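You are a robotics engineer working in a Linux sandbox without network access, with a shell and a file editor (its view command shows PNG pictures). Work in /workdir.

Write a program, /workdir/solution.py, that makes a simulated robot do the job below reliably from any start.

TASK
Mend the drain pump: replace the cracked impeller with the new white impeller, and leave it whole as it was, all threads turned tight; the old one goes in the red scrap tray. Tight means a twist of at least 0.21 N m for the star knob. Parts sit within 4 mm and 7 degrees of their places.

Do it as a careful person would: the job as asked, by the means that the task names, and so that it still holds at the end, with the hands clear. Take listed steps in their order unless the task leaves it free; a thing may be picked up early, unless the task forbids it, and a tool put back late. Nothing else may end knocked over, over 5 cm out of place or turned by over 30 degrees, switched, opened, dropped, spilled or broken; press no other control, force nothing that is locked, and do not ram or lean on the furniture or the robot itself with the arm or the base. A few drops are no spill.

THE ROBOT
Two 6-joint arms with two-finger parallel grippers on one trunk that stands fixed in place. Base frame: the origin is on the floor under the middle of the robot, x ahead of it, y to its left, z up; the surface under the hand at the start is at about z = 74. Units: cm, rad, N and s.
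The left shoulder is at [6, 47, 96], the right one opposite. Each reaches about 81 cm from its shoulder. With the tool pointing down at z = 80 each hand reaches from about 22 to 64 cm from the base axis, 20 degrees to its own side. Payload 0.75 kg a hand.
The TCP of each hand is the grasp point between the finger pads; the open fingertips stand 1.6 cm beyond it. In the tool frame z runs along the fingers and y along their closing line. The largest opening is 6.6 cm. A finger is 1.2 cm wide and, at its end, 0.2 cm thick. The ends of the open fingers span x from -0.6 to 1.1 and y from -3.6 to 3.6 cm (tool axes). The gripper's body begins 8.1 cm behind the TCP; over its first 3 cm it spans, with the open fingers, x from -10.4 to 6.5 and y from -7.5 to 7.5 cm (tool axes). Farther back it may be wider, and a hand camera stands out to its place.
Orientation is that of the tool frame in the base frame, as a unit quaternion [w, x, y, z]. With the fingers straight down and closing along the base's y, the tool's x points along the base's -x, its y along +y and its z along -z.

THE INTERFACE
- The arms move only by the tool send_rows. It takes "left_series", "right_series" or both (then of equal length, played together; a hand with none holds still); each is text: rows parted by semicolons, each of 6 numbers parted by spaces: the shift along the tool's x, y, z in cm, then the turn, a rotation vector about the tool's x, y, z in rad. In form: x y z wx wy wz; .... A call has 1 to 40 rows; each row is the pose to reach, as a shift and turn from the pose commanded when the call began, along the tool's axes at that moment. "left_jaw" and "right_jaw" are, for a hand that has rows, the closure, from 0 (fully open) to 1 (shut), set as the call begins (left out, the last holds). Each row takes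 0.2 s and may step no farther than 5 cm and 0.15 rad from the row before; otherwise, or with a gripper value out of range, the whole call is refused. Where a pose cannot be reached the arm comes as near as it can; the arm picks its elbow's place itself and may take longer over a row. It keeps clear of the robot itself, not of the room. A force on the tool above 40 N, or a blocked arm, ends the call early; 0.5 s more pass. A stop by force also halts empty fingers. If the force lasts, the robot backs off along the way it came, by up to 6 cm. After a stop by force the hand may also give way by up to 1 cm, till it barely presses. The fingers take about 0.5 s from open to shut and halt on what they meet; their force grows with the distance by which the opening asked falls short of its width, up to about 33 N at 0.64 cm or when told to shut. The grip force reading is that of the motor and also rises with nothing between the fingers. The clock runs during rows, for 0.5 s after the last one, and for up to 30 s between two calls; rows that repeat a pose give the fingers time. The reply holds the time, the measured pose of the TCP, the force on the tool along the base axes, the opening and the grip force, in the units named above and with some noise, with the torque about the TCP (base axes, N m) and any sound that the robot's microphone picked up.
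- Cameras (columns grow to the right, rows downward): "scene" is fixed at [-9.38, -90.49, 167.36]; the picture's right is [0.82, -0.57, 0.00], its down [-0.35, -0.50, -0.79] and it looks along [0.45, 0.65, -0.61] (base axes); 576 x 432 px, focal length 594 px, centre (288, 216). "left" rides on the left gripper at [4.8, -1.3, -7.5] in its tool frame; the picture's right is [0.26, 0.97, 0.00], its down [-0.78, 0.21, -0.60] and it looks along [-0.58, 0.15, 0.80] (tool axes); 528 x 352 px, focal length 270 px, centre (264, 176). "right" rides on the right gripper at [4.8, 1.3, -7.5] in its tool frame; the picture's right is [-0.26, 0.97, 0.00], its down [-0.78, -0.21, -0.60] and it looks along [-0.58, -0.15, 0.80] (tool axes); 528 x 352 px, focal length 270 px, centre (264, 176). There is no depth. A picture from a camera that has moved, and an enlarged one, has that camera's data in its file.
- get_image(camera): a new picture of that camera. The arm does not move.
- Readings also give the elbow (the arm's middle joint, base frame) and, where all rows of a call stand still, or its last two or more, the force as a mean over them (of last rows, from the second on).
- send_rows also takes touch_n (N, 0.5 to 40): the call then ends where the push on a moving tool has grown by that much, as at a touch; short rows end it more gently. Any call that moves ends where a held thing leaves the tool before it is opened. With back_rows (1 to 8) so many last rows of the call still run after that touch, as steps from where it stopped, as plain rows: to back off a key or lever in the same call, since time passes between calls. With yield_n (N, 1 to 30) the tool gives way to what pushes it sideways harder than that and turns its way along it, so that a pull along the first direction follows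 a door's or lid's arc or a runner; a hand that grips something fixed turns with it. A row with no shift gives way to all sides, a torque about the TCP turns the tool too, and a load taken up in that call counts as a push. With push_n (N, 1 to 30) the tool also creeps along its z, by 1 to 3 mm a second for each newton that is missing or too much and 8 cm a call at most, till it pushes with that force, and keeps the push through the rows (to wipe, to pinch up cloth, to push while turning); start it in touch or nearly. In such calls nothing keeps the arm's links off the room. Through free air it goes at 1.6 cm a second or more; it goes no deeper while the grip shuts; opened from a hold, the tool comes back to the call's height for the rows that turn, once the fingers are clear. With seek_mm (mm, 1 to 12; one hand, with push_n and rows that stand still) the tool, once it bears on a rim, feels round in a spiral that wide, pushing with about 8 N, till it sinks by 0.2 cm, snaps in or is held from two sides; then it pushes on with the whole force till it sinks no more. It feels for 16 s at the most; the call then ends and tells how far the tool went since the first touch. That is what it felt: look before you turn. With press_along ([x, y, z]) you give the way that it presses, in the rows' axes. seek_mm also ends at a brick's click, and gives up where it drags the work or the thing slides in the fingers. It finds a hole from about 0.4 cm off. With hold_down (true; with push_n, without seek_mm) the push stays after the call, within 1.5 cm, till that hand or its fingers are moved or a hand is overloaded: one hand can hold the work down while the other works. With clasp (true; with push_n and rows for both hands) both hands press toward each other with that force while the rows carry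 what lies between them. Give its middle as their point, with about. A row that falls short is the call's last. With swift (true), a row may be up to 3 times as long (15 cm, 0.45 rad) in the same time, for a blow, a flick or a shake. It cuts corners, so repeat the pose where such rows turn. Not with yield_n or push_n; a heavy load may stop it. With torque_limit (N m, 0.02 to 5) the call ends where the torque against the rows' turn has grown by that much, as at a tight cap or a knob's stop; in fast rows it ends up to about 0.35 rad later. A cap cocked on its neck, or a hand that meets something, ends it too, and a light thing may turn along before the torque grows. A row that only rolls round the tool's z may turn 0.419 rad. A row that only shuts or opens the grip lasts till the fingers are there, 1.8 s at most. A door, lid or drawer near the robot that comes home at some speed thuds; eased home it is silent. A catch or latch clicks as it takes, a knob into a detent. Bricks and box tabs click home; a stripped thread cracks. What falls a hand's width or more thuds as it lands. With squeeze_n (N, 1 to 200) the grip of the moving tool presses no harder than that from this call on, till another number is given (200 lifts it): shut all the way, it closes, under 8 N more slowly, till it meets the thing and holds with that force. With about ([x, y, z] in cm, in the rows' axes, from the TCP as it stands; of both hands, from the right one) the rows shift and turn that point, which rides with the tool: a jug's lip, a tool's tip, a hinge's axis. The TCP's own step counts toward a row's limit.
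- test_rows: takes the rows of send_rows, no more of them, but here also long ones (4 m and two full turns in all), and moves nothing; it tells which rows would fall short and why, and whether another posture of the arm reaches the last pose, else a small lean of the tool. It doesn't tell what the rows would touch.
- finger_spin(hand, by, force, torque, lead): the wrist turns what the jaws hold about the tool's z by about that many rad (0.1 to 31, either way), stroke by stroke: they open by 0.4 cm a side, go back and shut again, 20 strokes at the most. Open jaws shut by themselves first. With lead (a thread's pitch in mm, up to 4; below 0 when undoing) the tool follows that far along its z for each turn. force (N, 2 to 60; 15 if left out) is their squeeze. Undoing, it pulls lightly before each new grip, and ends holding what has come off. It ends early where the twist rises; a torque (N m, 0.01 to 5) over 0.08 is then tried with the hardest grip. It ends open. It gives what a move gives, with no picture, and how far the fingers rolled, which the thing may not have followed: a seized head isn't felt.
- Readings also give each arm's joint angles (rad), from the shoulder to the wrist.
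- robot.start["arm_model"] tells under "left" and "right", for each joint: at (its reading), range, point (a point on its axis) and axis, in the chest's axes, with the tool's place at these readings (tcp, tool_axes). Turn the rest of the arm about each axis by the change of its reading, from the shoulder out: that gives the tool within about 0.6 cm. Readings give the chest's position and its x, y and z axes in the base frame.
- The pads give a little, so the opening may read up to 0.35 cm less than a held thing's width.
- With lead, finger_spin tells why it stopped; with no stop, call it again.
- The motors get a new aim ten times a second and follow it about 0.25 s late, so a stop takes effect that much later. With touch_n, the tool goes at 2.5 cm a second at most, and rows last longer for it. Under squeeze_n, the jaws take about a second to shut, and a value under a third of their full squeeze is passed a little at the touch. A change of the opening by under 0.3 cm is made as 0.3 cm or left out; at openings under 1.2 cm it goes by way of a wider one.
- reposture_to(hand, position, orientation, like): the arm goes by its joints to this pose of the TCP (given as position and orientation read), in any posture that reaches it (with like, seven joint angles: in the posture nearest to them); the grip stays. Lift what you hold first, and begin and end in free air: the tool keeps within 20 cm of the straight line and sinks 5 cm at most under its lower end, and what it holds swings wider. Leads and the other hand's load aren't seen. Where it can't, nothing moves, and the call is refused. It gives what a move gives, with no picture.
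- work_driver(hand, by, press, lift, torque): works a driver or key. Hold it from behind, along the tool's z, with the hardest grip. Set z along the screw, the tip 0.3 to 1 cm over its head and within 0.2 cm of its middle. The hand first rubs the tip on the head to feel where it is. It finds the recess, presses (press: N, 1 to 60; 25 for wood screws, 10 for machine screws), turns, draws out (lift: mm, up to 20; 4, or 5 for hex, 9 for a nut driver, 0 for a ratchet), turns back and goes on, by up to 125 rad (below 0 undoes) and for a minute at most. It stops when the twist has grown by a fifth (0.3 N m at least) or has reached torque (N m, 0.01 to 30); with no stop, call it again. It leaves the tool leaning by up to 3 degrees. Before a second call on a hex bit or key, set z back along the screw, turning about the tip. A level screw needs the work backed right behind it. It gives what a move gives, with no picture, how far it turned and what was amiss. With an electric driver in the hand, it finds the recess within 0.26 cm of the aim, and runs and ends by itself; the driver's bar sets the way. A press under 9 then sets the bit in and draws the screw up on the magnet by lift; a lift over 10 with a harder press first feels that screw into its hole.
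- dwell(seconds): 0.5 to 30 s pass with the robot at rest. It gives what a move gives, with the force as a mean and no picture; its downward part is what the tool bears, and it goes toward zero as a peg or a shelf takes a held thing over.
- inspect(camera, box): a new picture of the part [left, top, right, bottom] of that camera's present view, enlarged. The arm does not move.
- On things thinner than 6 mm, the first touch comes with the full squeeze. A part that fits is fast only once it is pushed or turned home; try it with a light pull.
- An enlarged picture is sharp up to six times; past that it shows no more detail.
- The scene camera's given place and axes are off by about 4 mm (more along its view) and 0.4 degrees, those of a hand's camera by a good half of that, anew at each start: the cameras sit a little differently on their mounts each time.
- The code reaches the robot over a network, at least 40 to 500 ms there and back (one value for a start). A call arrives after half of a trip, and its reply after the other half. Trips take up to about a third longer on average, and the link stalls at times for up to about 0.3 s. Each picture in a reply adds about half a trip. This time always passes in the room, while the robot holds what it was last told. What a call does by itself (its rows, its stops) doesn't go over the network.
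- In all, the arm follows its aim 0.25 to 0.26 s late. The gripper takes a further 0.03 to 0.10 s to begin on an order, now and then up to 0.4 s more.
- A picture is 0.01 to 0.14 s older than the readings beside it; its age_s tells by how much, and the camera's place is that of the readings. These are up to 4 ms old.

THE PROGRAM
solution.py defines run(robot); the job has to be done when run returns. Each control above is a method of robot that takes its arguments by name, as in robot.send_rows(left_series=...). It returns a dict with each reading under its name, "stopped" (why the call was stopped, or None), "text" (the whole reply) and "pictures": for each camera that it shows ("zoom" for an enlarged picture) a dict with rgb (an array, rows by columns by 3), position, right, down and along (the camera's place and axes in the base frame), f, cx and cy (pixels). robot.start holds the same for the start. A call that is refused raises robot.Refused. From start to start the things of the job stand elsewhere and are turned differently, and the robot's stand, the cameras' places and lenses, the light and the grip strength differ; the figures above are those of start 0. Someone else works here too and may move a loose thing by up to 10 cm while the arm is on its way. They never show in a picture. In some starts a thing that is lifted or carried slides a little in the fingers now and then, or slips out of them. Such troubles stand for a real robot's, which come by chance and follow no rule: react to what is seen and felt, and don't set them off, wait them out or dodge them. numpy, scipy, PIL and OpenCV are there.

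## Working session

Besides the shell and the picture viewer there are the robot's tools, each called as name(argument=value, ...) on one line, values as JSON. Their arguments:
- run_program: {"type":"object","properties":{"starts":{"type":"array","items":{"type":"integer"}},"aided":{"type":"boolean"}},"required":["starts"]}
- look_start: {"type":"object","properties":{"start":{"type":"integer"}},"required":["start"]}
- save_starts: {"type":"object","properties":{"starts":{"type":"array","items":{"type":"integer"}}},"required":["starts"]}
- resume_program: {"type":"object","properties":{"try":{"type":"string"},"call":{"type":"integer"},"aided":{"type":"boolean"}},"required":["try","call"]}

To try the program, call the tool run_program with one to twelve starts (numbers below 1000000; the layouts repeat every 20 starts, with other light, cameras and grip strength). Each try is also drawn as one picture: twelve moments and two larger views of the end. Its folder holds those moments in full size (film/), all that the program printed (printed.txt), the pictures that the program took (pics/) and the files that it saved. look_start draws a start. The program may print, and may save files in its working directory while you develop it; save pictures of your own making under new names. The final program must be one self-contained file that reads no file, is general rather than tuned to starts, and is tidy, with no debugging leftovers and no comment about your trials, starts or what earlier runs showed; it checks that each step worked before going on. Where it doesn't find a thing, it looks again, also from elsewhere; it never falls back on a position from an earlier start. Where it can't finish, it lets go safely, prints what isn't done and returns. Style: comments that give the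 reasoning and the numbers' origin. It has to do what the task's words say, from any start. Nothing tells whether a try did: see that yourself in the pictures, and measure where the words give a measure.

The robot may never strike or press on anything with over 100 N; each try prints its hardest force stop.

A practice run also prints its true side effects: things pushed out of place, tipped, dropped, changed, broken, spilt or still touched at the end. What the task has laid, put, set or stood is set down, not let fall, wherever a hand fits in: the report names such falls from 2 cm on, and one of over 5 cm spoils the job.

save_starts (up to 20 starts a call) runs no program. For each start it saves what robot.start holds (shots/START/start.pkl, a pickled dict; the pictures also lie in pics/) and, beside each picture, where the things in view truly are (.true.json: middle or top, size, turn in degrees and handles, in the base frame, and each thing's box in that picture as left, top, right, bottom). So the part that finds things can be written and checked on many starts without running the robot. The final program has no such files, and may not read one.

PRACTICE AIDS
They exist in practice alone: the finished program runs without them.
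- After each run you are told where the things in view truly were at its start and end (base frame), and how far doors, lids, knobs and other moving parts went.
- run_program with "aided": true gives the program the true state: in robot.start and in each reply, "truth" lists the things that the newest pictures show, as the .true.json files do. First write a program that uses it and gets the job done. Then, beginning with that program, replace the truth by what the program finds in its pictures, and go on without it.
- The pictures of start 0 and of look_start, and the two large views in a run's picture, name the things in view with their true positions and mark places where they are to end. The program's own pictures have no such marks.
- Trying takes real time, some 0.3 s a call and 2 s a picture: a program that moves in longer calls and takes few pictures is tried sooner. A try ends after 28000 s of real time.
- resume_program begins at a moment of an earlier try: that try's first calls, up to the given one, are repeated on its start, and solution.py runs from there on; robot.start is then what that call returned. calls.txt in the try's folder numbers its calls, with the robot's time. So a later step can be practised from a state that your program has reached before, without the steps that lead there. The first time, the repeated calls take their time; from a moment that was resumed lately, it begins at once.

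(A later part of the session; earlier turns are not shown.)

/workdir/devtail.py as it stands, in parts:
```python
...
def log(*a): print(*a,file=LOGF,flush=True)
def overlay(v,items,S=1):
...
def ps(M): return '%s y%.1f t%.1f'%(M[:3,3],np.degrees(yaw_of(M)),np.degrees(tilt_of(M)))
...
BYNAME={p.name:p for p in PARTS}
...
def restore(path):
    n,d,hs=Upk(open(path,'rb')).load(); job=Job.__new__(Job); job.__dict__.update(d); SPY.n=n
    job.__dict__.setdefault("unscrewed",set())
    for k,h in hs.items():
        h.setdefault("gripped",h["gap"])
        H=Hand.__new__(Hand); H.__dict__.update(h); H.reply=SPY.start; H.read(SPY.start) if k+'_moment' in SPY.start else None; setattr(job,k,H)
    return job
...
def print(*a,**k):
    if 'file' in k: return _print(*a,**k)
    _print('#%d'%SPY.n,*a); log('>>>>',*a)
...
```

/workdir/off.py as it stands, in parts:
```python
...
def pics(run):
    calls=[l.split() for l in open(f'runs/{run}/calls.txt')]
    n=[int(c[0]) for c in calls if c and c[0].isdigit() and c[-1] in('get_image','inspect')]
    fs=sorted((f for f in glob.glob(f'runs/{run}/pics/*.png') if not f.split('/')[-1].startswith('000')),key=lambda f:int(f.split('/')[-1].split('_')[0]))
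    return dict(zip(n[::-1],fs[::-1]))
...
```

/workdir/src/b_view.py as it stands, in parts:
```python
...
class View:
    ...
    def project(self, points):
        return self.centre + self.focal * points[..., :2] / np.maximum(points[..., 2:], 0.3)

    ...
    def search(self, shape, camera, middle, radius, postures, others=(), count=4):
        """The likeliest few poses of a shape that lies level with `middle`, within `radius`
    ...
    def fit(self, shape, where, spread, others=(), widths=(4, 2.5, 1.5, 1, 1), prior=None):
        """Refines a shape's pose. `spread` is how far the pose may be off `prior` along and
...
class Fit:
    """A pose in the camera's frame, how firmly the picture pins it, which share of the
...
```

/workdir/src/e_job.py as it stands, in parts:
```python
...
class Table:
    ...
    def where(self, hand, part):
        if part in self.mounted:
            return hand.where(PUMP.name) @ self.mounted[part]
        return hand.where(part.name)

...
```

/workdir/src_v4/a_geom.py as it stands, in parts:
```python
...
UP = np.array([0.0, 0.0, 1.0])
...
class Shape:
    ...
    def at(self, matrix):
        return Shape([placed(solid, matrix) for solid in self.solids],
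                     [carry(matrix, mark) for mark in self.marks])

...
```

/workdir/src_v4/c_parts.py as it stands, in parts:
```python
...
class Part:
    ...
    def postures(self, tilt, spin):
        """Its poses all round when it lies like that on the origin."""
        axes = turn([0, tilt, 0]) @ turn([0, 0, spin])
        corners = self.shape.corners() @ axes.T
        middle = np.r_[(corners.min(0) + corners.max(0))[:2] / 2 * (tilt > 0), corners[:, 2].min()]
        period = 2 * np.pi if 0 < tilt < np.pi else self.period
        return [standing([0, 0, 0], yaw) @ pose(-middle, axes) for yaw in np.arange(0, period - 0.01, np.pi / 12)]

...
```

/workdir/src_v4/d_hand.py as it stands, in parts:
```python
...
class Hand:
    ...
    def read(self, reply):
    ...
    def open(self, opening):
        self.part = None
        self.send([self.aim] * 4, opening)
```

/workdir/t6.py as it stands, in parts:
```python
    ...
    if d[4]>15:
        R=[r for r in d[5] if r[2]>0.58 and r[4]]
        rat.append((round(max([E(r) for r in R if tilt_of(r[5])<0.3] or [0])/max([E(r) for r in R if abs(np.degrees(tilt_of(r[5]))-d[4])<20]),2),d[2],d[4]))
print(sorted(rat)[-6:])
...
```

```bash
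cd /workdir && export OMP_NUM_THREADS=1 OPENBLAS_NUM_THREADS=1 && sed -i 's/        R=\[r for r in d\[5\]/        RR=[r for r in d[5]/; s/for r in R if/for r in RR if/g' t6.py && time python3 t6.py
```

```text
[(np.float64(0.0), 'white impeller', 90.0), (np.float64(0.0), 'white impeller', 90.0), (np.float64(0.0), 'white impeller', 108.0), (np.float64(0.62), 'white impeller', 26.0), (np.float64(0.98), 'lint guard', 180.0), (np.float64(0.99), 'lint guard', 180.0)]
048_start21 334 white impeller 0.76 [ 54.68 -40.66  74.89] y2.2 t1.1 | 0.76 [ 54.64 -40.65  74.99] y2.2 t1.0 | 0.76 [ 54.67 -40.66  74.91] y2.2 t1.0 | [(31, 4)]
048_start8 346 white impeller 0.77 [ 50.52 -47.92  74.79] y14.1 t0.7 | 0.78 [ 50.52 -47.92  74.8 ] y104.3 t0.8 | 0.77 [ 50.53 -47.93  74.78] y14.2 t0.6 | [(40, 4)]
058_start32 346 white impeller 0.75 [ 52.5  -45.94  74.82] y18.7 t1.3 | 0.73 [ 52.49 -45.94  74.86] y108.6 t1.5 | 0.75 [ 52.49 -45.94  74.83] y18.5 t1.3 | [(22, 5)]
058_start32 370 white impeller 0.76 [ 50.2  -61.39  74.36] y12.2 t0.9 | 0.77 [ 50.19 -61.38  74.39] y102.0 t0.8 | 0.77 [ 50.19 -61.39  74.37] y12.1 t0.9 | [(30, 4)]
058_start32 408 lint guard 0.77 [ 33.77 -30.92  73.98] y1.9 t1.3 | 0.77 [ 33.77 -30.92  73.97] y-178.6 t1.4 | 0.77 [ 33.76 -30.93  74.03] y179.2 t1.1 | [(43, 179)]
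058_start37 357 white impeller 0.64 [ 50.49 -41.21  74.67] y26.0 t1.9 | 0.62 [ 50.41 -41.19  74.87] y25.9 t2.1 | 0.65 [ 50.5  -41.22  74.65] y25.9 t2.0 | [(7, 179)]
058_start37 387 white impeller 0.67 [ 50.24 -42.33  74.49] y13.0 t1.6 | 0.68 [ 50.18 -42.32  74.65] y103.1 t1.7 | 0.67 [ 50.23 -42.33  74.52] y12.6 t1.8 | [(14, 179)]
058_start37 513 lint guard 0.66 [ 34.49 -31.09  73.93] y-1.0 t2.0 | 0.66 [ 34.5  -31.1   73.93] y178.9 t2.1 | 0.67 [ 34.49 -31.09  73.95] y-0.9 t2.0 | [(44, 178)]
058_start37 636 lint guard 0.67 [ 34.67 -31.36  74.01] y16.6 t1.5 | 0.67 [ 34.69 -31.36  73.93] y30.5 t1.8 | 0.68 [ 34.69 -31.35  73.93] y30.4 t1.8 | [(43, 178)]
058_start39 367 lint guard 0.72 [ 34.52 -30.83  73.93] y12.7 t0.6 | 0.95 [ 34.51 -30.84  73.94] y178.5 t0.2 | 0.95 [ 34.51 -30.84  73.95] y178.5 t0.2 | [(64, 180)]
058_start40 602 white impeller 0.64 [ 50.53 -41.71  75.09] y36.4 t1.0 | 0.64 [ 50.48 -41.7   75.22] y126.2 t1.1 | 0.64 [ 50.53 -41.72  75.1 ] y36.2 t0.9 | [(13, 179)]
058_start40 627 white impeller 0.69 [ 51.41 -42.37  75.16] y39.7 t1.1 | 0.69 [ 51.35 -42.36  75.31] y39.9 t1.0 | 0.69 [ 51.41 -42.37  75.17] y39.8 t1.2 | [(13, 179)]
real	0m5.170s
user	0m4.503s
sys	0m0.199s
```

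```bash
cd /workdir && export OMP_NUM_THREADS=1 OPENBLAS_NUM_THREADS=1 && cat > t9.py <<'EOF'
exec(open('t7.py').read().split('if len(sys.argv)<2')[0])
ims=[]
for run,k,n,name,place,c,t in cases:
    if (run,n) not in [('058_start37',513),('058_start32',408),('058_start37',357),('058_start40',602)] and not (t>170 and name=='lint guard'): continue
    job=restore(k); H,v=at(job,run,n); part=BYNAME[name]; job.mounted.pop(part,None); H.part=None
    shape,camera=part.shape,H.camera(); ref=lambda s,W=(5,4,2.5,1.5,1,1):v.fit(shape,s,[0.7,0.7,0.7,0.1,0.1,0.2],(),W)
    row=[]
    for tilt in (0,np.pi):
        b=max((ref(s) for s in v.search(shape,camera,place+0.4*UP,4,part.postures(tilt,0),count=6)),key=Fit.merit)
        u=v.project(b.where[:3,3]).astype(int); S=4
        im=overlay(v,[(shape,b.where)],S); raw=overlay(v,[],S)
        sl=np.s_[max(0,(u[1]-45)*S):(u[1]+45)*S,max(0,(u[0]-45)*S):(u[0]+45)*S]
        if not row: row.append(cv2.resize(raw[sl],(300,300)))
        row.append(cv2.resize(im[sl],(300,300)))
        print(run,n,name,t,tilt,'%.2f/%d'%(b.share,b.count),ps(camera@b.where))
    ims.append(np.hstack(row))
ims=ims[:6]
while len(ims)%2: ims.append(ims[-1]*0)
cv2.imwrite('m0.png',np.vstack([np.hstack(ims[i:i+2]) for i in range(0,len(ims),2)])[...,::-1])
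EOF
python3 t9.py
```

```text
044_start17 471 lint guard 180.0 0 0.70/308 [ 34.82 -31.56  73.72] y132.3 t0.7
044_start17 471 lint guard 180.0 3.141592653589793 0.89/158 [ 34.85 -31.54  76.62] y38.3 t179.2
044_start17 513 lint guard 180.0 0 0.71/313 [ 41.38 -30.57  73.73] y61.4 t0.7
044_start17 513 lint guard 180.0 3.141592653589793 0.92/159 [ 41.42 -30.56  76.62] y35.7 t179.3
058_start32 408 lint guard 0.0 0 0.77/305 [ 33.77 -30.92  73.98] y1.9 t1.3
058_start32 408 lint guard 0.0 3.141592653589793 0.78/154 [ 33.7  -30.93  76.91] y-10.9 t178.9
058_start37 357 white impeller 0.0 0 0.64/148 [ 50.49 -41.21  74.67] y26.0 t1.9
058_start37 357 white impeller 0.0 3.141592653589793 0.61/65 [ 50.25 -41.15  75.63] y-126.4 t179.0
058_start37 513 lint guard 0.0 0 0.66/308 [ 34.49 -31.09  73.93] y-1.0 t2.0
058_start37 513 lint guard 0.0 3.141592653589793 0.78/153 [ 34.38 -31.09  76.9 ] y-16.2 t178.0
058_start40 602 white impeller 0.0 0 0.64/142 [ 50.53 -41.71  75.09] y36.4 t1.0
058_start40 602 white impeller 0.0 3.141592653589793 0.69/68 [ 50.41 -41.7   75.75] y123.4 t177.9
```

View /workdir/m0.png

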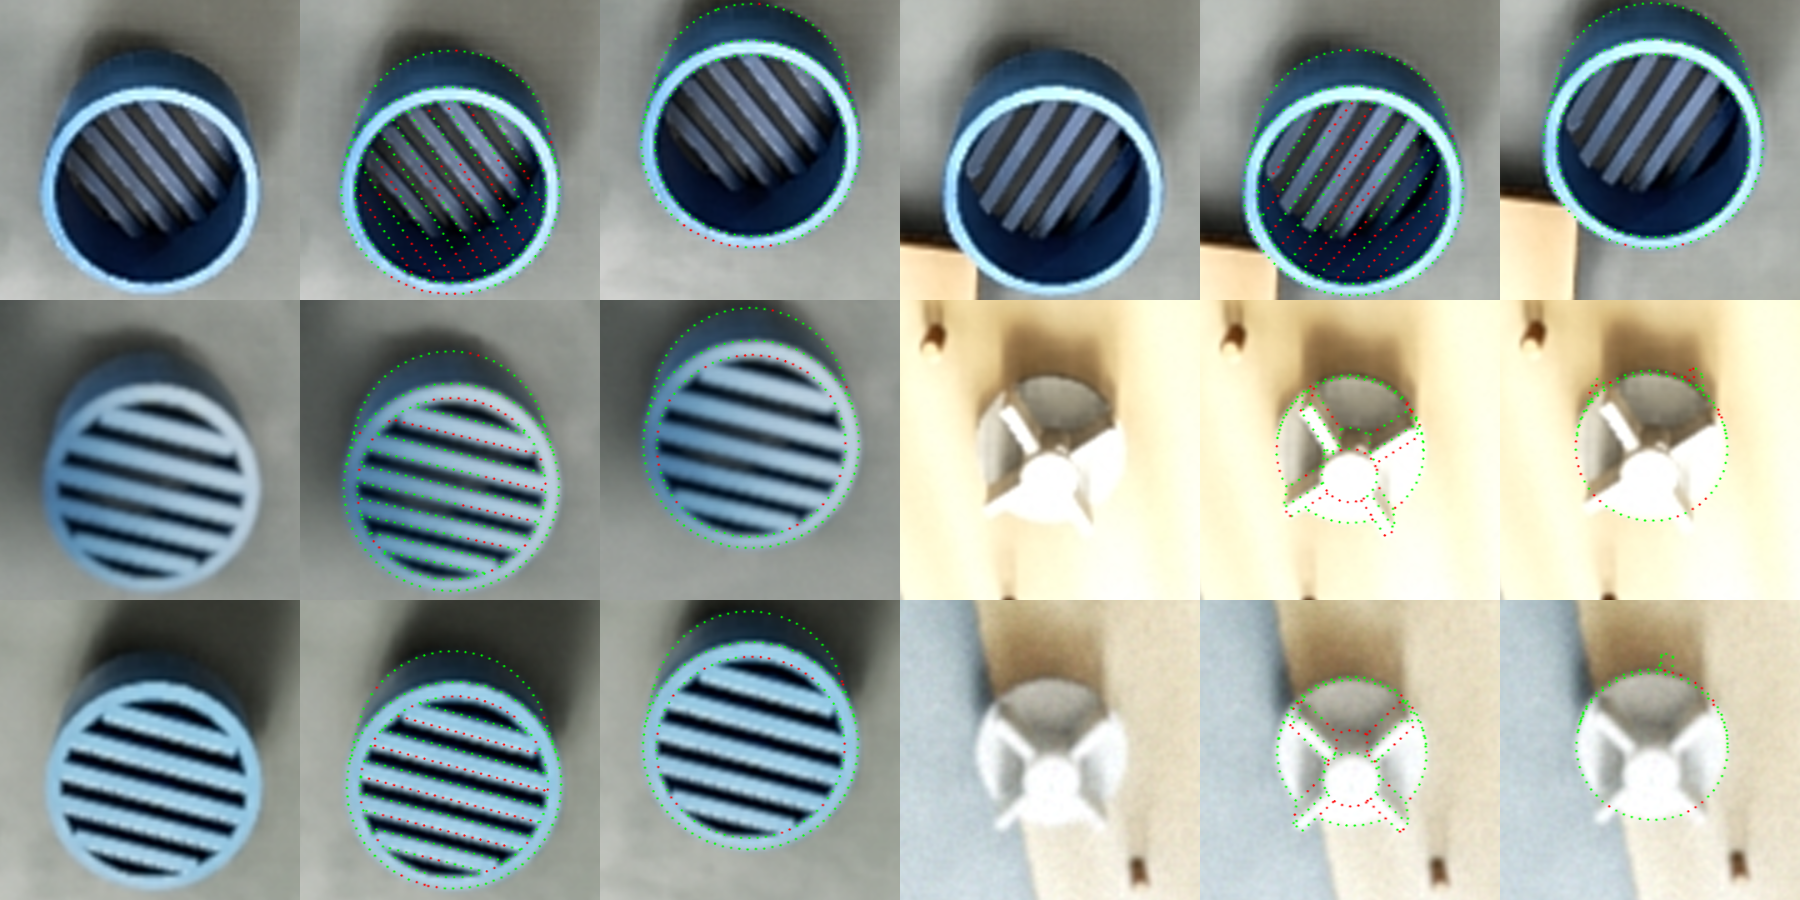

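```bash
cd /workdir && sed -n '/=== STEP 7/,/=== STEP 8/p' runs/058_start37/log.txt | grep -v settled | cut -c1-260 | head -90
```

```text
=== STEP 7 fitting the white impeller attempt 0 cpu 21
   #355 spot white impeller [ 50. -38.  74.] [(0.61, 98), (0.6, 97), (0.57, 96), (0.53, 95), (0.53, 85), (0.46, 108)] [ 50.56 -41.19  74.36] y27.4 t2.1
   #357 spot white impeller [ 50.53 -41.2   73.89] [(0.64, 141), (0.62, 138), (0.55, 139), (0.45, 148), (0.44, 154), (0.44, 148)] [ 50.11 -41.15  75.7 ] y-106.1 t178.5
   #357 r obs white impeller True 0.61/68 [ 50.15 -41.15  75.6 ] y-125.4 t178.4
      truth impeller [50.7, -41.6, 75.8] y116.0 t0 | impeller [52.7, 15.8, 75.4] y-34.0 t0
   #359 bare white impeller [ 46.91 -25.28  74.  ]
   !!#360 test_rows {} every row is in reach
   !!#361 test_rows {} every row is in reach
   #364 r obs white impeller True 0.69/97 [ 50.26 -41.17  75.33] y-73.3 t179.8
   #368 r obs white impeller True 0.78/115 [ 50.3  -41.16  75.26] y-34.8 t179.6
   #372 r shut t 905.3 [ 51.28 -39.99  76.45] gap 3.36 F [-2.3  2.3 12.2] M [0.03, 0.09, -0.06] q6 -0.330
   #373 hold white impeller True 0.80/93 [-0.71 -0.12 -1.95] y6.3 t146.8
   !!#374 test_rows {} every row is in reach
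   !!#375 test_rows {} every row is in reach
>>>> Setback in fitting the white impeller : the white impeller slipped out of the fingers
     at fit_impeller:1583 > fetch:1238 > set_down:1272 > travel:1150 > move:833 > send:795
CKPT 7_1 376
      truth motor [34.6, -15.6, 77.5] y-91.0 t0 | housing [27.2, -41.4, 77.3] y-91.0 t0 | impeller [50.7, -42.3, 85.5] y119.0 t4 | knob [29.2, -55.5, 76.5] y25.0 t0 | knob [39.0, -51.4, 76.5] y25.0 t0 | impeller [52.7, 15.8, 75.4] y-34.0 t0 | scrap None y-90.0
=== STEP 7 fitting the white impeller attempt 1 cpu 29
   #383 r obs pump True 0.86/232 [ 34.38 -15.28  74.  ] y-1.4 t0.0
--- recovered []
   #385 spot white impeller [ 50.07 -41.63  74.  ] [(0.69, 99), (0.67, 100), (0.64, 100), (0.62, 99), (0.57, 97), (0.71, 54)] [ 50.   -42.32  75.92] y-130.5 t177.9
   #387 spot white impeller [ 49.98 -42.3   73.6 ] [(0.64, 147), (0.64, 147), (0.62, 143), (0.73, 71), (0.73, 72), (0.51, 136)] [ 50.01 -42.4   75.47] y-82.3 t179.4
   #387 r obs white impeller True 0.78/70 [ 50.05 -42.41  75.37] y147.5 t178.7
      truth impeller [50.4, -42.7, 75.8] y103.0 t0 | impeller [52.7, 15.8, 75.4] y-34.0 t0
   !!#388 test_rows {} every row is in reach
   !!#389 test_rows {} every row is in reach
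   #393 r obs white impeller True 0.67/94 [ 50.1  -42.42  75.27] y157.2 t178.6
   #397 r obs white impeller True 0.80/117 [ 50.1  -42.42  75.25] y-159.9 t178.7
   #401 r shut t 961.2 [ 51.23 -41.76  76.42] gap 3.42 F [ 2.3  2.3 11.3] M [0.16, 0.26, -0.05] q6 -0.223
   #402 hold white impeller True 0.77/95 [-0.57 -0.07 -1.78] y3.2 t143.0
   !!#403 test_rows {} every row is in reach
   !!#404 test_rows {} every row is in reach
   #408 hold white impeller True 0.74/90 [-0.57 -0.09 -1.76] y1.1 t144.2
   #409 r push [-0. -0. -2.] goal [ 46.51 -27.07  77.26] t 980.0 [ 46.39 -27.19  77.48] gap 3.42 F [-2.1 -1.5  4.9] M [0.04, 0.14, 0.1] q6 -2.513
   #415 spot white impeller [ 46.67 -26.07  74.  ] [(0.76, 76), (0.77, 73), (0.43, 98), (0.42, 98), (0.51, 67), (0.44, 86)] [ 46.93 -26.27  76.39] y-56.0 t108.9
   #417 spot white impeller [ 46.81 -26.92  74.08] [(0.78, 102), (0.36, 144), (0.37, 133), (0.36, 107), (0.28, 162), (0.31, 134)] [ 46.98 -26.42  76.23] y-56.4 t108.6
   #417 r obs white impeller True 0.78/101 [ 46.99 -26.42  76.2 ] y-56.1 t108.6
      truth impeller [47.3, -27.6, 75.6] y-174.0 t108 | impeller [52.7, 15.8, 75.4] y-34.0 t0
   !!#418 test_rows {} every row is in reach
   !!#419 test_rows {} every row is in reach
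   #422 r obs white impeller True 0.84/146 [ 47.03 -26.54  76.01] y-55.2 t107.9
   #426 r obs white impeller True 0.84/191 [ 47.   -26.52  75.96] y-54.4 t108.0
   #430 r shut t 1032.6 [ 46.87 -27.8   76.42] gap 3.69 F [-0.6 -0.1  0.1] M [-0.02, -0.08, -0.06] q6 1.119
   #431 hold white impeller True 0.82/192 [-0.66  0.01 -1.14] y46.0 t74.2
   !!#432 test_rows {} every row is in reach
   !!#433 test_rows {} every row is in reach
   #436 hold white impeller True 0.86/199 [-0.68 -0.   -1.11] y42.3 t71.9
   #437 r push [-0. -0. -2.] goal [ 47.17 -25.93  75.76] t 1047.2 [ 46.99 -25.92  75.84] gap 3.69 F [-0.5 -0.5  1.9] M [0.15, 0.07, 0.02] q6 -2.309
   #443 spot white impeller [ 46.8 -25.5  74. ] [(0.83, 100), (0.83, 100), (0.81, 100), (0.8, 101), (0.8, 101), (0.8, 98)] [ 46.68 -25.54  74.12] y64.8 t0.9
   #445 spot white impeller [ 46.67 -25.54  73.69] [(0.8, 145), (0.8, 143), (0.64, 140), (0.63, 142), (0.31, 148), (0.27, 148)] [ 46.7  -25.54  74.03] y64.9 t0.5
   #445 r obs white impeller True 0.80/141 [ 46.7  -25.54  74.01] y64.8 t0.7
      truth impeller [47.3, -25.6, 75.0] y-25.0 t0 | impeller [52.7, 15.8, 75.4] y-34.0 t0
   #448 r obs white impeller True 0.75/209 [ 46.78 -25.51  74.  ] y64.6 t0.3
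   #451 r obs white impeller True 0.72/279 [ 46.71 -25.54  73.99] y64.5 t0.7
   #453 r shut t 1086.3 [ 46.68 -25.5   76.06] gap 3.69 F [ 0.5 -0.3  0.3] M [-0.04, -0.02, 0.02] q6 -2.164
   #454 hold white impeller True 0.68/289 [-0.06  0.   -2.09] y-90.3 t1.3
   #457 hold white impeller False 0.48/302 [-0.06  0.   -2.09] y-90.3 t1.3
   FAIL see the white impeller doesn't show in the fingers share 0.47 300
>>>> Setback in fitting the white impeller : the white impeller doesn't show in the fingers
     at fit_impeller:1584 > lower_onto_pump:1554 > see:956
CKPT 7_2 457
      truth motor [34.6, -15.6, 77.5] y-91.0 t0 | guard [34.6, -31.4, 75.4] y-91.0 t0 | housing [27.2, -41.4, 77.3] y-91.0 t0 | impeller [34.8, -15.5, 86.2] y-1.0 t1 | knob [29.2, -55.5, 76.5] y25.0 t0 | knob [39.0, -51.4, 76.5] y25.0 t0 | impeller [52.7, 15.8
=== STEP 7 fitting the white impeller attempt 2 cpu 50
   #463 hold white impeller True 0.55/300 [-0.08  0.01 -2.07] y-90.2 t1.2
   #464 r push [-0. -0. -2.] goal [ 46.79 -25.28  75.96] t 1109.0 [ 46.75 -25.3   75.99] gap 3.69 F [-4.5 -1.7  2.2] M [-0.07, -0.03, -0.03] q6 -2.574
   #470 r obs pump True 0.88/235 [ 34.33 -15.28  74.  ] y-1.4 t0.0
--- recovered []
   #472 spot white impeller [ 46.86 -25.3   74.  ] [(0.76, 92), (0.76, 92), (0.76, 93), (0.75, 93), (0.73, 97), (0.75, 92)] [ 46.67 -25.    75.92] y-0.0 t176.2
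   #474 spot white impeller [ 46.62 -25.01  73.58] [(0.84, 138), (0.83, 137), (0.81, 129), (0.34, 143), (0.33, 146), (0.27, 140)] [ 47.33 -24.89  73.98] y-1.5 t1.5
   #474 r obs white impeller True 0.84/137 [ 47.33 -24.89  73.97] y-1.4 t1.7
      truth impeller [47.5, -25.2, 75.0] y-1.0 t0 | impeller [52.7, 15.8, 75.4] y-34.0 t0
   #478 r obs white impeller True 0.84/211 [ 47.27 -24.92  74.09] y-1.3 t1.0
   #481 r obs white impeller True 0.84/272 [ 47.25 -24.95  74.1 ] y-1.3 t0.7
   #484 r shut t 1159.8 [ 47.34 -24.86  76.1 ] gap 3.69 F [ 1.1  0.5 -0.7] M [-0.06, 0.01, 0.0] q6 0.555
   #485 hold white impeller True 0.81/303 [ 0.02 -0.01 -1.93] y-0.3 t0.2
   #488 hold white impeller True 0.79/304 [ 0.01 -0.   -1.91] y-0.3 t0.1
   #488 r obs pump True 0.75/473 [ 34.34 -15.29  74.  ] y-1.4 t0.0
      over seat [ 0.19 -0.09  5.58] y-0.2 t0.3
   #491 hold white impeller True 0.77/298 [ 0.01 -0.01 -1.91] y-0.4 t0.3
   #491 r obs pump True 0.75/517 [ 34.35 -15.29  74.  ] y-1.4 t0.0
      over seat [ 0.11 -0.15  3.4 ] y-0.2 t0.4
   #496 hold white impeller True 0.74/301 [ 0.03 -0.01 -1.95] y-0.4 t0.1
   #496 r obs pump True 0.79/560 [ 34.35 -15.28  74.  ] y-1.4 t0.0
      over seat [-0.02  0.    1.78] y0.1 t0.3
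   #497 r push [-0. -0. -3.] goal [ 34.32 -15.27  82.25] t 1184.4 [ 34.26 -15.38  82.01] gap 3.69 F [ 1.5  2.1 -2.5] M [0.12, -0.11, 0.0] q6 0.908
   #498 hold white impeller True 0.75/303 [-0.02  0.01 -1.83] y-0.3 t1.0
   #498 r obs pump True 0.76/653 [ 34.35 -15.28  74.  ] y-1.4 t0.0
      over seat [-0.1  -0.04  0.6 ] y0.1 t1.0
   #499 r push [-0. -0. -3.] goal [ 34.4  -15.29  81.62] t 1187.6 [ 34.37 -15.24  81.86] gap 3.69 F [-1.2 -0.7  3.5] M [0.06, -0.09, 0.01] q6 0.890
```

```bash
cd /workdir && sed -n '/=== STEP 7/,$p' runs/058_start40/log.txt | grep -v settled | cut -c1-260 | head -90
```

```text
=== STEP 7 fitting the white impeller attempt 0 cpu 31
   #596 spot white impeller [ 50. -38.  74.] [(0.63, 97), (0.59, 97), (0.58, 89), (0.55, 93), (0.53, 94), (0.51, 98)] [ 50.22 -41.53  76.22] y-166.0 t179.7
   #598 spot white impeller [ 50.22 -41.53  73.91] [(0.48, 140), (0.49, 138), (0.46, 140), (0.47, 134), (0.41, 140), (0.41, 143)] None
   #600 spot white impeller [ 50. -32.  74.] [(0.67, 108), (0.65, 105), (0.62, 96), (0.51, 91), (0.49, 95), (0.49, 93)] [ 50.62 -41.85  74.62] y34.6 t2.7
   #602 spot white impeller [ 50.6  -41.82  74.13] [(0.64, 144), (0.63, 143), (0.6, 144), (0.51, 149), (0.53, 142), (0.49, 150)] [ 50.35 -41.73  75.78] y167.9 t177.8
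   #602 r obs white impeller True 0.71/67 [ 50.42 -41.74  75.6 ] y128.4 t177.5
      truth impeller [50.6, -42.1, 75.8] y-54.0 t0 | impeller [54.1, 16.6, 75.4] y-32.0 t0
   #604 bare white impeller [ 48.7  -34.18  74.  ]
   !!#605 test_rows {} every row is in reach
   !!#606 test_rows {} every row is in reach
   #609 r obs white impeller True 0.65/104 [ 50.47 -41.76  75.48] y119.7 t178.8
   #612 r obs white impeller True 0.75/124 [ 50.5  -41.75  75.42] y130.9 t179.4
>>>> Setback in fitting the white impeller : the fingers stand 3.08 cm apart at the white impeller
     at fit_impeller:1583 > fetch:1235 > take_fallen:1221 > take:1184 > shut:873
CKPT 7_1 616
      truth motor [33.4, -15.5, 77.5] y-85.0 t0 | housing [26.1, -41.5, 77.3] y-85.0 t0 | impeller [50.7, -42.4, 75.8] y-54.0 t0 | knob [28.7, -55.2, 76.5] y24.0 t0 | knob [38.2, -51.2, 76.5] y23.0 t0 | impeller [54.1, 16.6, 75.4] y-32.0 t0 | scrap None y-90.0
=== STEP 7 fitting the white impeller attempt 1 cpu 50
   #623 r obs pump True 0.85/233 [ 33.18 -15.19  74.  ] y4.6 t0.1
--- recovered []
   #625 spot white impeller [ 50.5  -41.75  74.  ] [(0.65, 97), (0.65, 95), (0.64, 95), (0.55, 95), (0.52, 92), (0.53, 87)] [ 51.06 -42.35  76.13] y173.0 t178.4
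   #627 spot white impeller [ 51.05 -42.33  73.81] [(0.69, 148), (0.69, 145), (0.56, 145), (0.53, 125), (0.7, 70), (0.48, 133)] [ 51.24 -42.47  75.61] y103.8 t177.1
   #627 r obs white impeller True 0.72/70 [ 51.28 -42.46  75.48] y105.6 t176.3
      truth impeller [51.4, -42.8, 75.8] y-50.0 t0 | impeller [54.1, 16.6, 75.4] y-32.0 t0
   !!#628 test_rows {} every row is in reach
   !!#629 test_rows {} every row is in reach
   #633 r obs white impeller True 0.77/101 [ 51.29 -42.47  75.38] y88.7 t177.6
   #637 r obs white impeller True 0.77/124 [ 51.29 -42.47  75.37] y72.0 t178.6
   #641 r shut t 1697.7 [ 52.14 -41.4   76.56] gap 3.69 F [-4.3  0.7 12.8] M [0.16, 0.12, -0.09] q6 -0.450
   #642 hold white impeller True 0.83/101 [-0.39  0.02 -1.83] y6.4 t143.6
   !!#643 test_rows {} every row is in reach
   !!#644 test_rows {} every row is in reach
   #648 hold white impeller True 0.90/96 [-0.3  -0.02 -2.02] y5.8 t143.5
   #649 r push [-0. -0. -2.] goal [ 47.92 -36.2   77.22] t 1717.7 [ 48.1  -35.84  78.26] gap 3.69 F [-5.5 -0.8 16.7] M [0.25, 0.17, 0.12] q6 -2.594
>>>> Setback in fitting the white impeller : something is under the white impeller
     at fit_impeller:1583 > fetch:1238 > set_down:1279
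CKPT 7_2 649
      truth motor [33.4, -15.5, 77.5] y-85.0 t0 | housing [26.1, -41.5, 77.3] y-85.0 t0 | impeller [48.4, -35.6, 76.7] y-20.0 t90 | knob [28.7, -55.2, 76.5] y24.0 t0 | knob [38.2, -51.2, 76.5] y23.0 t0 | impeller [54.1, 16.6, 75.4] y-32.0 t0 | scrap None y-90.
=== STEP 7 fitting the white impeller attempt 2 cpu 59
   #659 bare white impeller [ 48.66 -22.19  74.  ]
   !!#660 test_rows {} every row is in reach
   !!#661 test_rows {} every row is in reach
   #665 hold white impeller True 0.75/102 [-0.28  0.05 -1.77] y-2.3 t160.5
   !!#666 test_rows {} every row is in reach
   !!#667 test_rows {} every row is in reach
   #669 hold white impeller True 0.73/102 [-0.28  0.05 -1.79] y-4.2 t160.5
   #670 r push [-0. -0. -2.] goal [ 48.46 -24.15  77.45] t 1768.3 [ 48.55 -24.09  77.45] gap 3.69 F [-1.4 -0.4  0. ] M [0.06, 0.04, -0.04] q6 -2.442
   #676 r obs pump True 0.82/223 [ 33.16 -15.2   74.  ] y4.6 t0.1
--- recovered []
   #678 spot white impeller [ 48.68 -22.8   74.  ] [(0.61, 75), (0.52, 73), (0.41, 107), (0.42, 103), (0.39, 107), (0.39, 107)] [ 47.8  -22.52  76.32] y-53.6 t106.1
   #680 spot white impeller [ 47.78 -23.19  73.94] [(0.65, 103), (0.51, 96), (0.49, 97), (0.49, 94), (0.37, 147), (0.38, 137)] [ 47.63 -22.54  76.47] y-54.5 t107.8
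   #680 r obs white impeller True 0.70/104 [ 47.58 -22.56  76.58] y-54.3 t107.8
      truth impeller [48.0, -23.9, 75.8] y-8.0 t90 | impeller [54.1, 16.6, 75.4] y-32.0 t0
   !!#681 test_rows {} every row is in reach
   !!#682 test_rows {} every row is in reach
   #685 r obs white impeller False 0.38/155 [ 47.58 -22.56  76.58] y-54.3 t107.8
   FAIL see the white impeller isn't where it was share 0.29 146
>>>> Setback in fitting the white impeller : the white impeller isn't where it was
     at fit_impeller:1583 > fetch:1235 > take_fallen:1219 > see:959
CKPT 7_3 685
      truth motor [33.4, -15.5, 77.5] y-85.0 t0 | guard [33.3, -31.4, 75.4] y-86.0 t0 | housing [26.1, -41.5, 77.3] y-85.0 t0 | impeller [48.0, -23.9, 75.8] y-8.0 t90 | knob [28.7, -55.2, 76.5] y24.0 t0 | knob [38.2, -51.2, 76.5] y23.0 t0 | impeller [54.1, 16.
=== STEP 7 fitting the white impeller attempt 3 cpu 70
   #692 r obs pump True 0.83/231 [ 33.17 -15.2   74.  ] y4.6 t0.1
--- recovered []
   #694 spot white impeller [ 47.58 -22.56  74.  ] [(0.45, 102), (0.43, 105), (0.49, 72), (0.39, 111), (0.41, 98), (0.4, 99)] None
   #696 spot white impeller [ 50. -14.  74.] [(0.42, 126), (0.38, 123), (0.37, 117), (0.35, 124), (0.35, 122), (0.34, 124)] None
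   #698 spot white impeller [ 50. -32.  74.] [(0.48, 100), (0.49, 78), (0.45, 82), (0.43, 93), (0.43, 90), (0.4, 97)] None
   #700 spot white impeller [ 30. -14.  74.] [(0.55, 39), (0.35, 89), (0.41, 62), (0.44, 52), (0.4, 59), (0.4, 56)] None
   #700 spot white impeller [ 33.17 -15.19  79.9 ] [(0.48, 134), (0.46, 145), (0.47, 136), (0.47, 133), (0.46, 140), (0.47, 134)] [ 32.41 -15.58  82.17] y71.5 t106.2
   #702 spot white impeller [ 33.01 -15.28  79.86] [(0.48, 152), (0.47, 151), (0.41, 178), (0.41, 172), (0.4, 185), (0.56, 90)] None
   #704 spot white impeller [ 30. -32.  74.] [(0.46, 91), (0.4, 118), (0.43, 100), (0.46, 90), (0.43, 93), (0.48, 76)] None
   #706 spot white impeller [50.  4. 74.] [(0.77, 87), (0.71, 86), (0.72, 84), (0.65, 93), (0.62, 80), (0.6, 85)] None
   #708 spot white impeller [ 50. -50.  74.] [(0.45, 66), (0.39, 77), (0.3, 131), (0.35, 93), (0.4, 70), (0.33, 94)] None
   #710 spot white impeller [30.  4. 74.] [(0.37, 69), (0.35, 66), (0.27, 110), (0.41, 45), (0.34, 64), (0.34, 65)] None
   #712 spot white impeller [ 30. -50.  74.] [(0.53, 66), (0.41, 107), (0.43, 84), (0.52, 55), (0.37, 104), (0.42, 80)] None
   #714 spot white impeller [ 47.58 -22.56  74.  ] [(0.47, 110), (0.47, 103), (0.48, 100), (0.47, 105), (0.56, 72), (0.46, 104)] [ 47.74 -23.53  76.09] y159.2 t178.8
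   #716 spot white impeller [ 47.74 -23.54  73.78] [(0.55, 99), (0.41, 136), (0.46, 108), (0.39, 143), (0.4, 128), (0.36, 147)] None
   #718 spot white impeller [ 50. -14.  74.] [(0.44, 76), (0.47, 64), (0.43, 75), (0.48, 59), (0.43, 73), (0.41, 78)] None
   #720 spot white impeller [ 50. -32.  74.] [(0.7, 48), (0.53, 81), (0.51, 85), (0.47, 92), (0.67, 44), (0.64, 45)] [ 47.72 -23.2   76.23] y38.6 t179.2
   #722 spot white impeller [ 47.71 -23.2   73.92] [(0.53, 97), (0.49, 105), (0.41, 135), (0.4, 136), (0.4, 136), (0.39, 134)] None
   #724 spot white impeller [ 30. -14.  74.] [(0.73, 28), (0.5, 58), (0.5, 54), (0.5, 54), (0.48, 57), (0.56, 40)] None
   #724 spot white impeller [ 33.17 -15.19  79.9 ] [(0.6, 89), (0.56, 96), (0.59, 79), (0.54, 81), (0.5, 90), (0.39, 142)] [ 34.04 -15.43  82.03] y103.7 t105.3
   #726 spot white impeller [ 34.37 -14.84  79.72] [(0.64, 96), (0.56, 93), (0.41, 163), (0.54, 93), (0.41, 160), (0.4, 166)] [ 32.96 -14.67  81.67] y99.6 t102.7
   #726 r obs white impeller True 0.63/93 [ 32.98 -14.63  81.59] y93.4 t102.4
      truth impeller [48.0, -23.9, 75.8] y-8.0 t90 | impeller [54.1, 16.6, 75.4] y-32.0 t0
   !!#727 test_rows {} every row is in reach
   !!#728 test_rows {} every row is in reach
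   !!#729 test_rows {} every row is in reach
   !!#730 test_rows {} every row is in reach
   !!#731 test_rows {} every row is in reach
   #734 r obs white impeller False 0.29/210 [ 32.98 -14.63  81.59] y93.4 t102.4
```

```bash
cd /workdir && ls runs/058_start37/ | grep -E 'd04(5|6|8)' ; python3 - <<'EOF'
exec(open('off.py').read())
P=pics('058_start37'); print(P[457],P[454],P[488])
import cv2
ims=[cv2.resize(cv2.imread(P[n])[100:352,130:400],None,fx=2.2,fy=2.2,interpolation=cv2.INTER_CUBIC) for n in (454,457,488)]
f=cv2.resize(cv2.imread('runs/058_start37/d0457_failhold.jpg')[100:352,130:400],None,fx=2.2,fy=2.2,interpolation=cv2.INTER_CUBIC)
cv2.imwrite('m0.png',np.vstack([np.hstack(ims[:2]),np.hstack([ims[2],f])]))
EOF
```

```text
d0451_whiteimpeller.jpg
d0457_fail.jpg
d0457_failhold.jpg
d0481_whiteimpeller.jpg
d0488_pump.jpg
runs/058_start37/pics/511_right.png runs/058_start37/pics/508_right.png runs/058_start37/pics/543_right.png
```

View /workdir/m0.png

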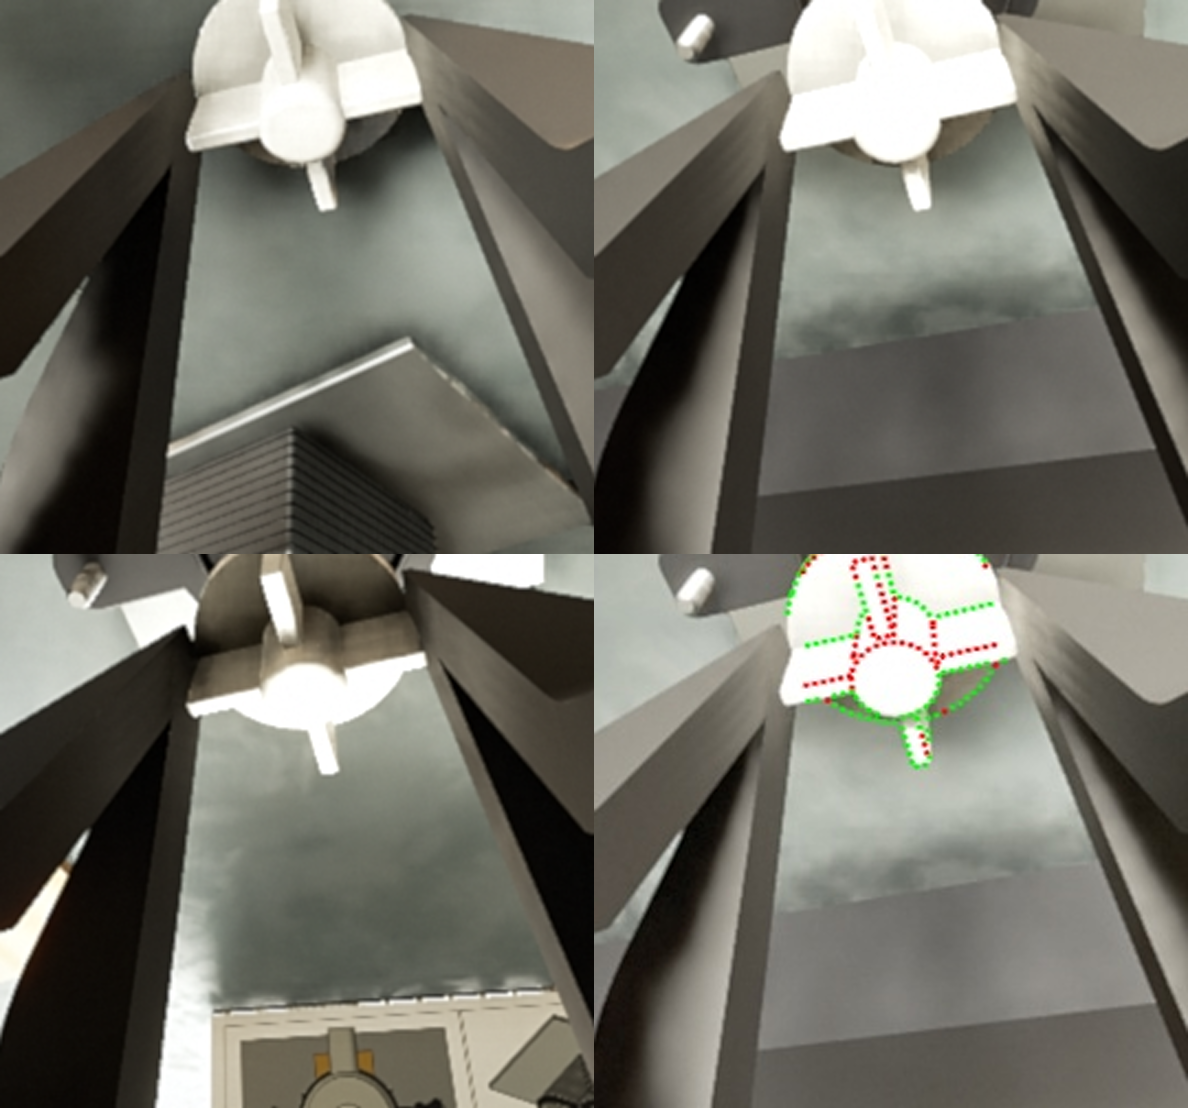

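```bash
cd /workdir && export OMP_NUM_THREADS=1 OPENBLAS_NUM_THREADS=1 && cat ed.py o1.py && python3 - <<'EOF'
exec(open('off.py').read())
P=pics('058_start37')
im=cv2.imread(P[457])[...,::-1]
print(im[140:160:2,255:275:2].min(2)); print(im[140:160:2,255:275:2].max(2))
# close views of the held guard
ims=[]
for run in ('058_start37','058_start32','058_start30','058_start39'):
    L=open(f'runs/{run}/log.txt').read()
    import re
    n=int(re.findall(r'#(\d+) hold lint guard',L)[0])
    ims.append(cv2.resize(cv2.imread(pics(run)[n])[40:260,130:400],None,fx=3,fy=3,interpolation=cv2.INTER_CUBIC))
cv2.imwrite('m0.png',np.vstack([np.hstack(ims[:2]),np.hstack(ims[2:])]))
EOF
```

```text
def sub(path, old, new):
    s=open(path).read(); assert s.count(old)==1,(path,old,s.count(old)); open(path,'w').write(s.replace(old,new))
def between(path, a, b, new):
    s=open(path).read(); assert s.count(a)==1,(a,s.count(a)); i=s.index(a); j=s.index(b,i+1); open(path,'w').write(s[:i]+new+s[j:])
import sys,re,glob,pickle,json
from PIL import Image
for _f in ['a_geom','b_view','c_parts','d_hand','e_job']: exec(open(f'/workdir/src/{_f}.py').read())
np.set_printoptions(precision=2,suppress=True,linewidth=200)
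def loadpic(f):
    j=json.load(open(f.replace('.png','.json'))); j['rgb']=np.array(Image.open(f).convert('RGB')); return j
class R: pass
def picfiles(run):
    calls=[l.split() for l in open(f'runs/{run}/calls.txt')]
    n=[int(c[0]) for c in calls if c and c[0].isdigit() and c[-1] in('get_image','inspect')]
    fs=sorted(f for f in glob.glob(f'runs/{run}/pics/*.png') if not f.split('/')[-1].startswith('000'))
    return dict(zip(n,sorted(fs,key=lambda f:int(f.split('/')[-1].split('_')[0]))))
def fake(run):
    r=R(); r.start=pickle.load(open('shots/%d/start.pkl'%(int(run.split('start')[1])),'rb')); return r
if __name__=='__main__':
    run=sys.argv[1]; r=fake(run); job=Job(r); P=picfiles(run); L=open(f'runs/{run}/log.txt').read().split('\n')
    step=0; truth=None; rows=[]
    for i,l in enumerate(L):
        m=re.match(r'=== STEP (\d+)',l)
        if m: step=int(m[1])
        m=re.search(r'truth motor \[([-\d.]+), ([-\d.]+), [\d.]+\] y([-\d.]+)',l)
        if m: truth=standing([float(m[1]),float(m[2]),74],np.radians(float(m[3])+90))
        m=re.match(r'\s+#(\d+) (\w) obs pump',l)
        if not m or step not in(5,6,7,8): continue
        H=job.right if m[2]=='r' else job.left; n=int(m[1]); v=View(loadpic(P[n]))
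        job.mounted={OLD:OLD.seat} if step==6 else {}
        sh=job.shape_of(PUMP)
        mount=inverse(H.forward(np.array(r.start[H.side+'_joint angles'])[JOINTS]))@View(r.start['pictures'][H.side]).given
        tool=v.given@inverse(mount); q=H.backward(tool)
        cam=tool@inverse(H.seat); mask_fingers(v,H.seat,6.0)
        best=None
        for dy in (-0.1,0,0.1):
            for s in v.search(sh,cam,truth[:3,3],4,[pose(axes=turn([0,0,dy])@truth[:3,:3])],count=1):
                for k in range(5):
                    s2=s if k==0 else s@pose([0,0,5])@nudge(np.r_[0,0,np.random.randn()*0.6,np.random.randn(3)*0.04])@pose([0,0,-5])
                    f=v.fit(sh,s2,[2,2,2,.1,.1,.1],widths=(8,6,4,2.5,1.5,1,1))
                    if best is None or f.merit()>best.merit(): best=f
        tt=truth@inverse(best.where)@H.seat; H0=H.joints; H.joints=q; q2=H.backward(tt); H.joints=H0
        print(n,m[2],'step',step,'%.2f/%d'%(best.share,best.count),'q',np.r_[q[:5],wrap(q[5])],'off deg',np.degrees(q2-q),'g in tool',tool[2,:3],flush=True)
[[255 254 254 255 255 255 254 254 254 255]
 [255 255 254 255 255 255 255 254 254 255]
 [255 255 255 253 254 255 255 255 255 254]
 [255 254 255 255 255 255 255 254 255 255]
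 [255 255 255 255 255 254 255 254 254 255]
 [253 255 254 254 255 254 255 254 255 255]
 [255 255 255 254 254 254 255 255 255 254]
 [253 255 255 254 255 254 254 255 254 255]
 [255 254 255 254 255 254 254 255 255 255]
 [255 255 255 255 255 254 255 255 255 255]]
[[255 255 255 255 255 255 254 255 255 255]
 [255 255 254 255 255 255 255 255 255 255]
 [255 255 255 254 255 255 255 255 255 255]
 [255 255 255 255 255 255 255 255 255 255]
 [255 255 255 255 255 255 255 255 255 255]
 [254 255 255 254 255 254 255 255 255 255]
 [255 255 255 255 255 255 255 255 255 255]
 [254 255 255 255 255 255 254 255 254 255]
 [255 255 255 255 255 255 255 255 255 255]
 [255 255 255 255 255 255 255 255 255 255]]
```

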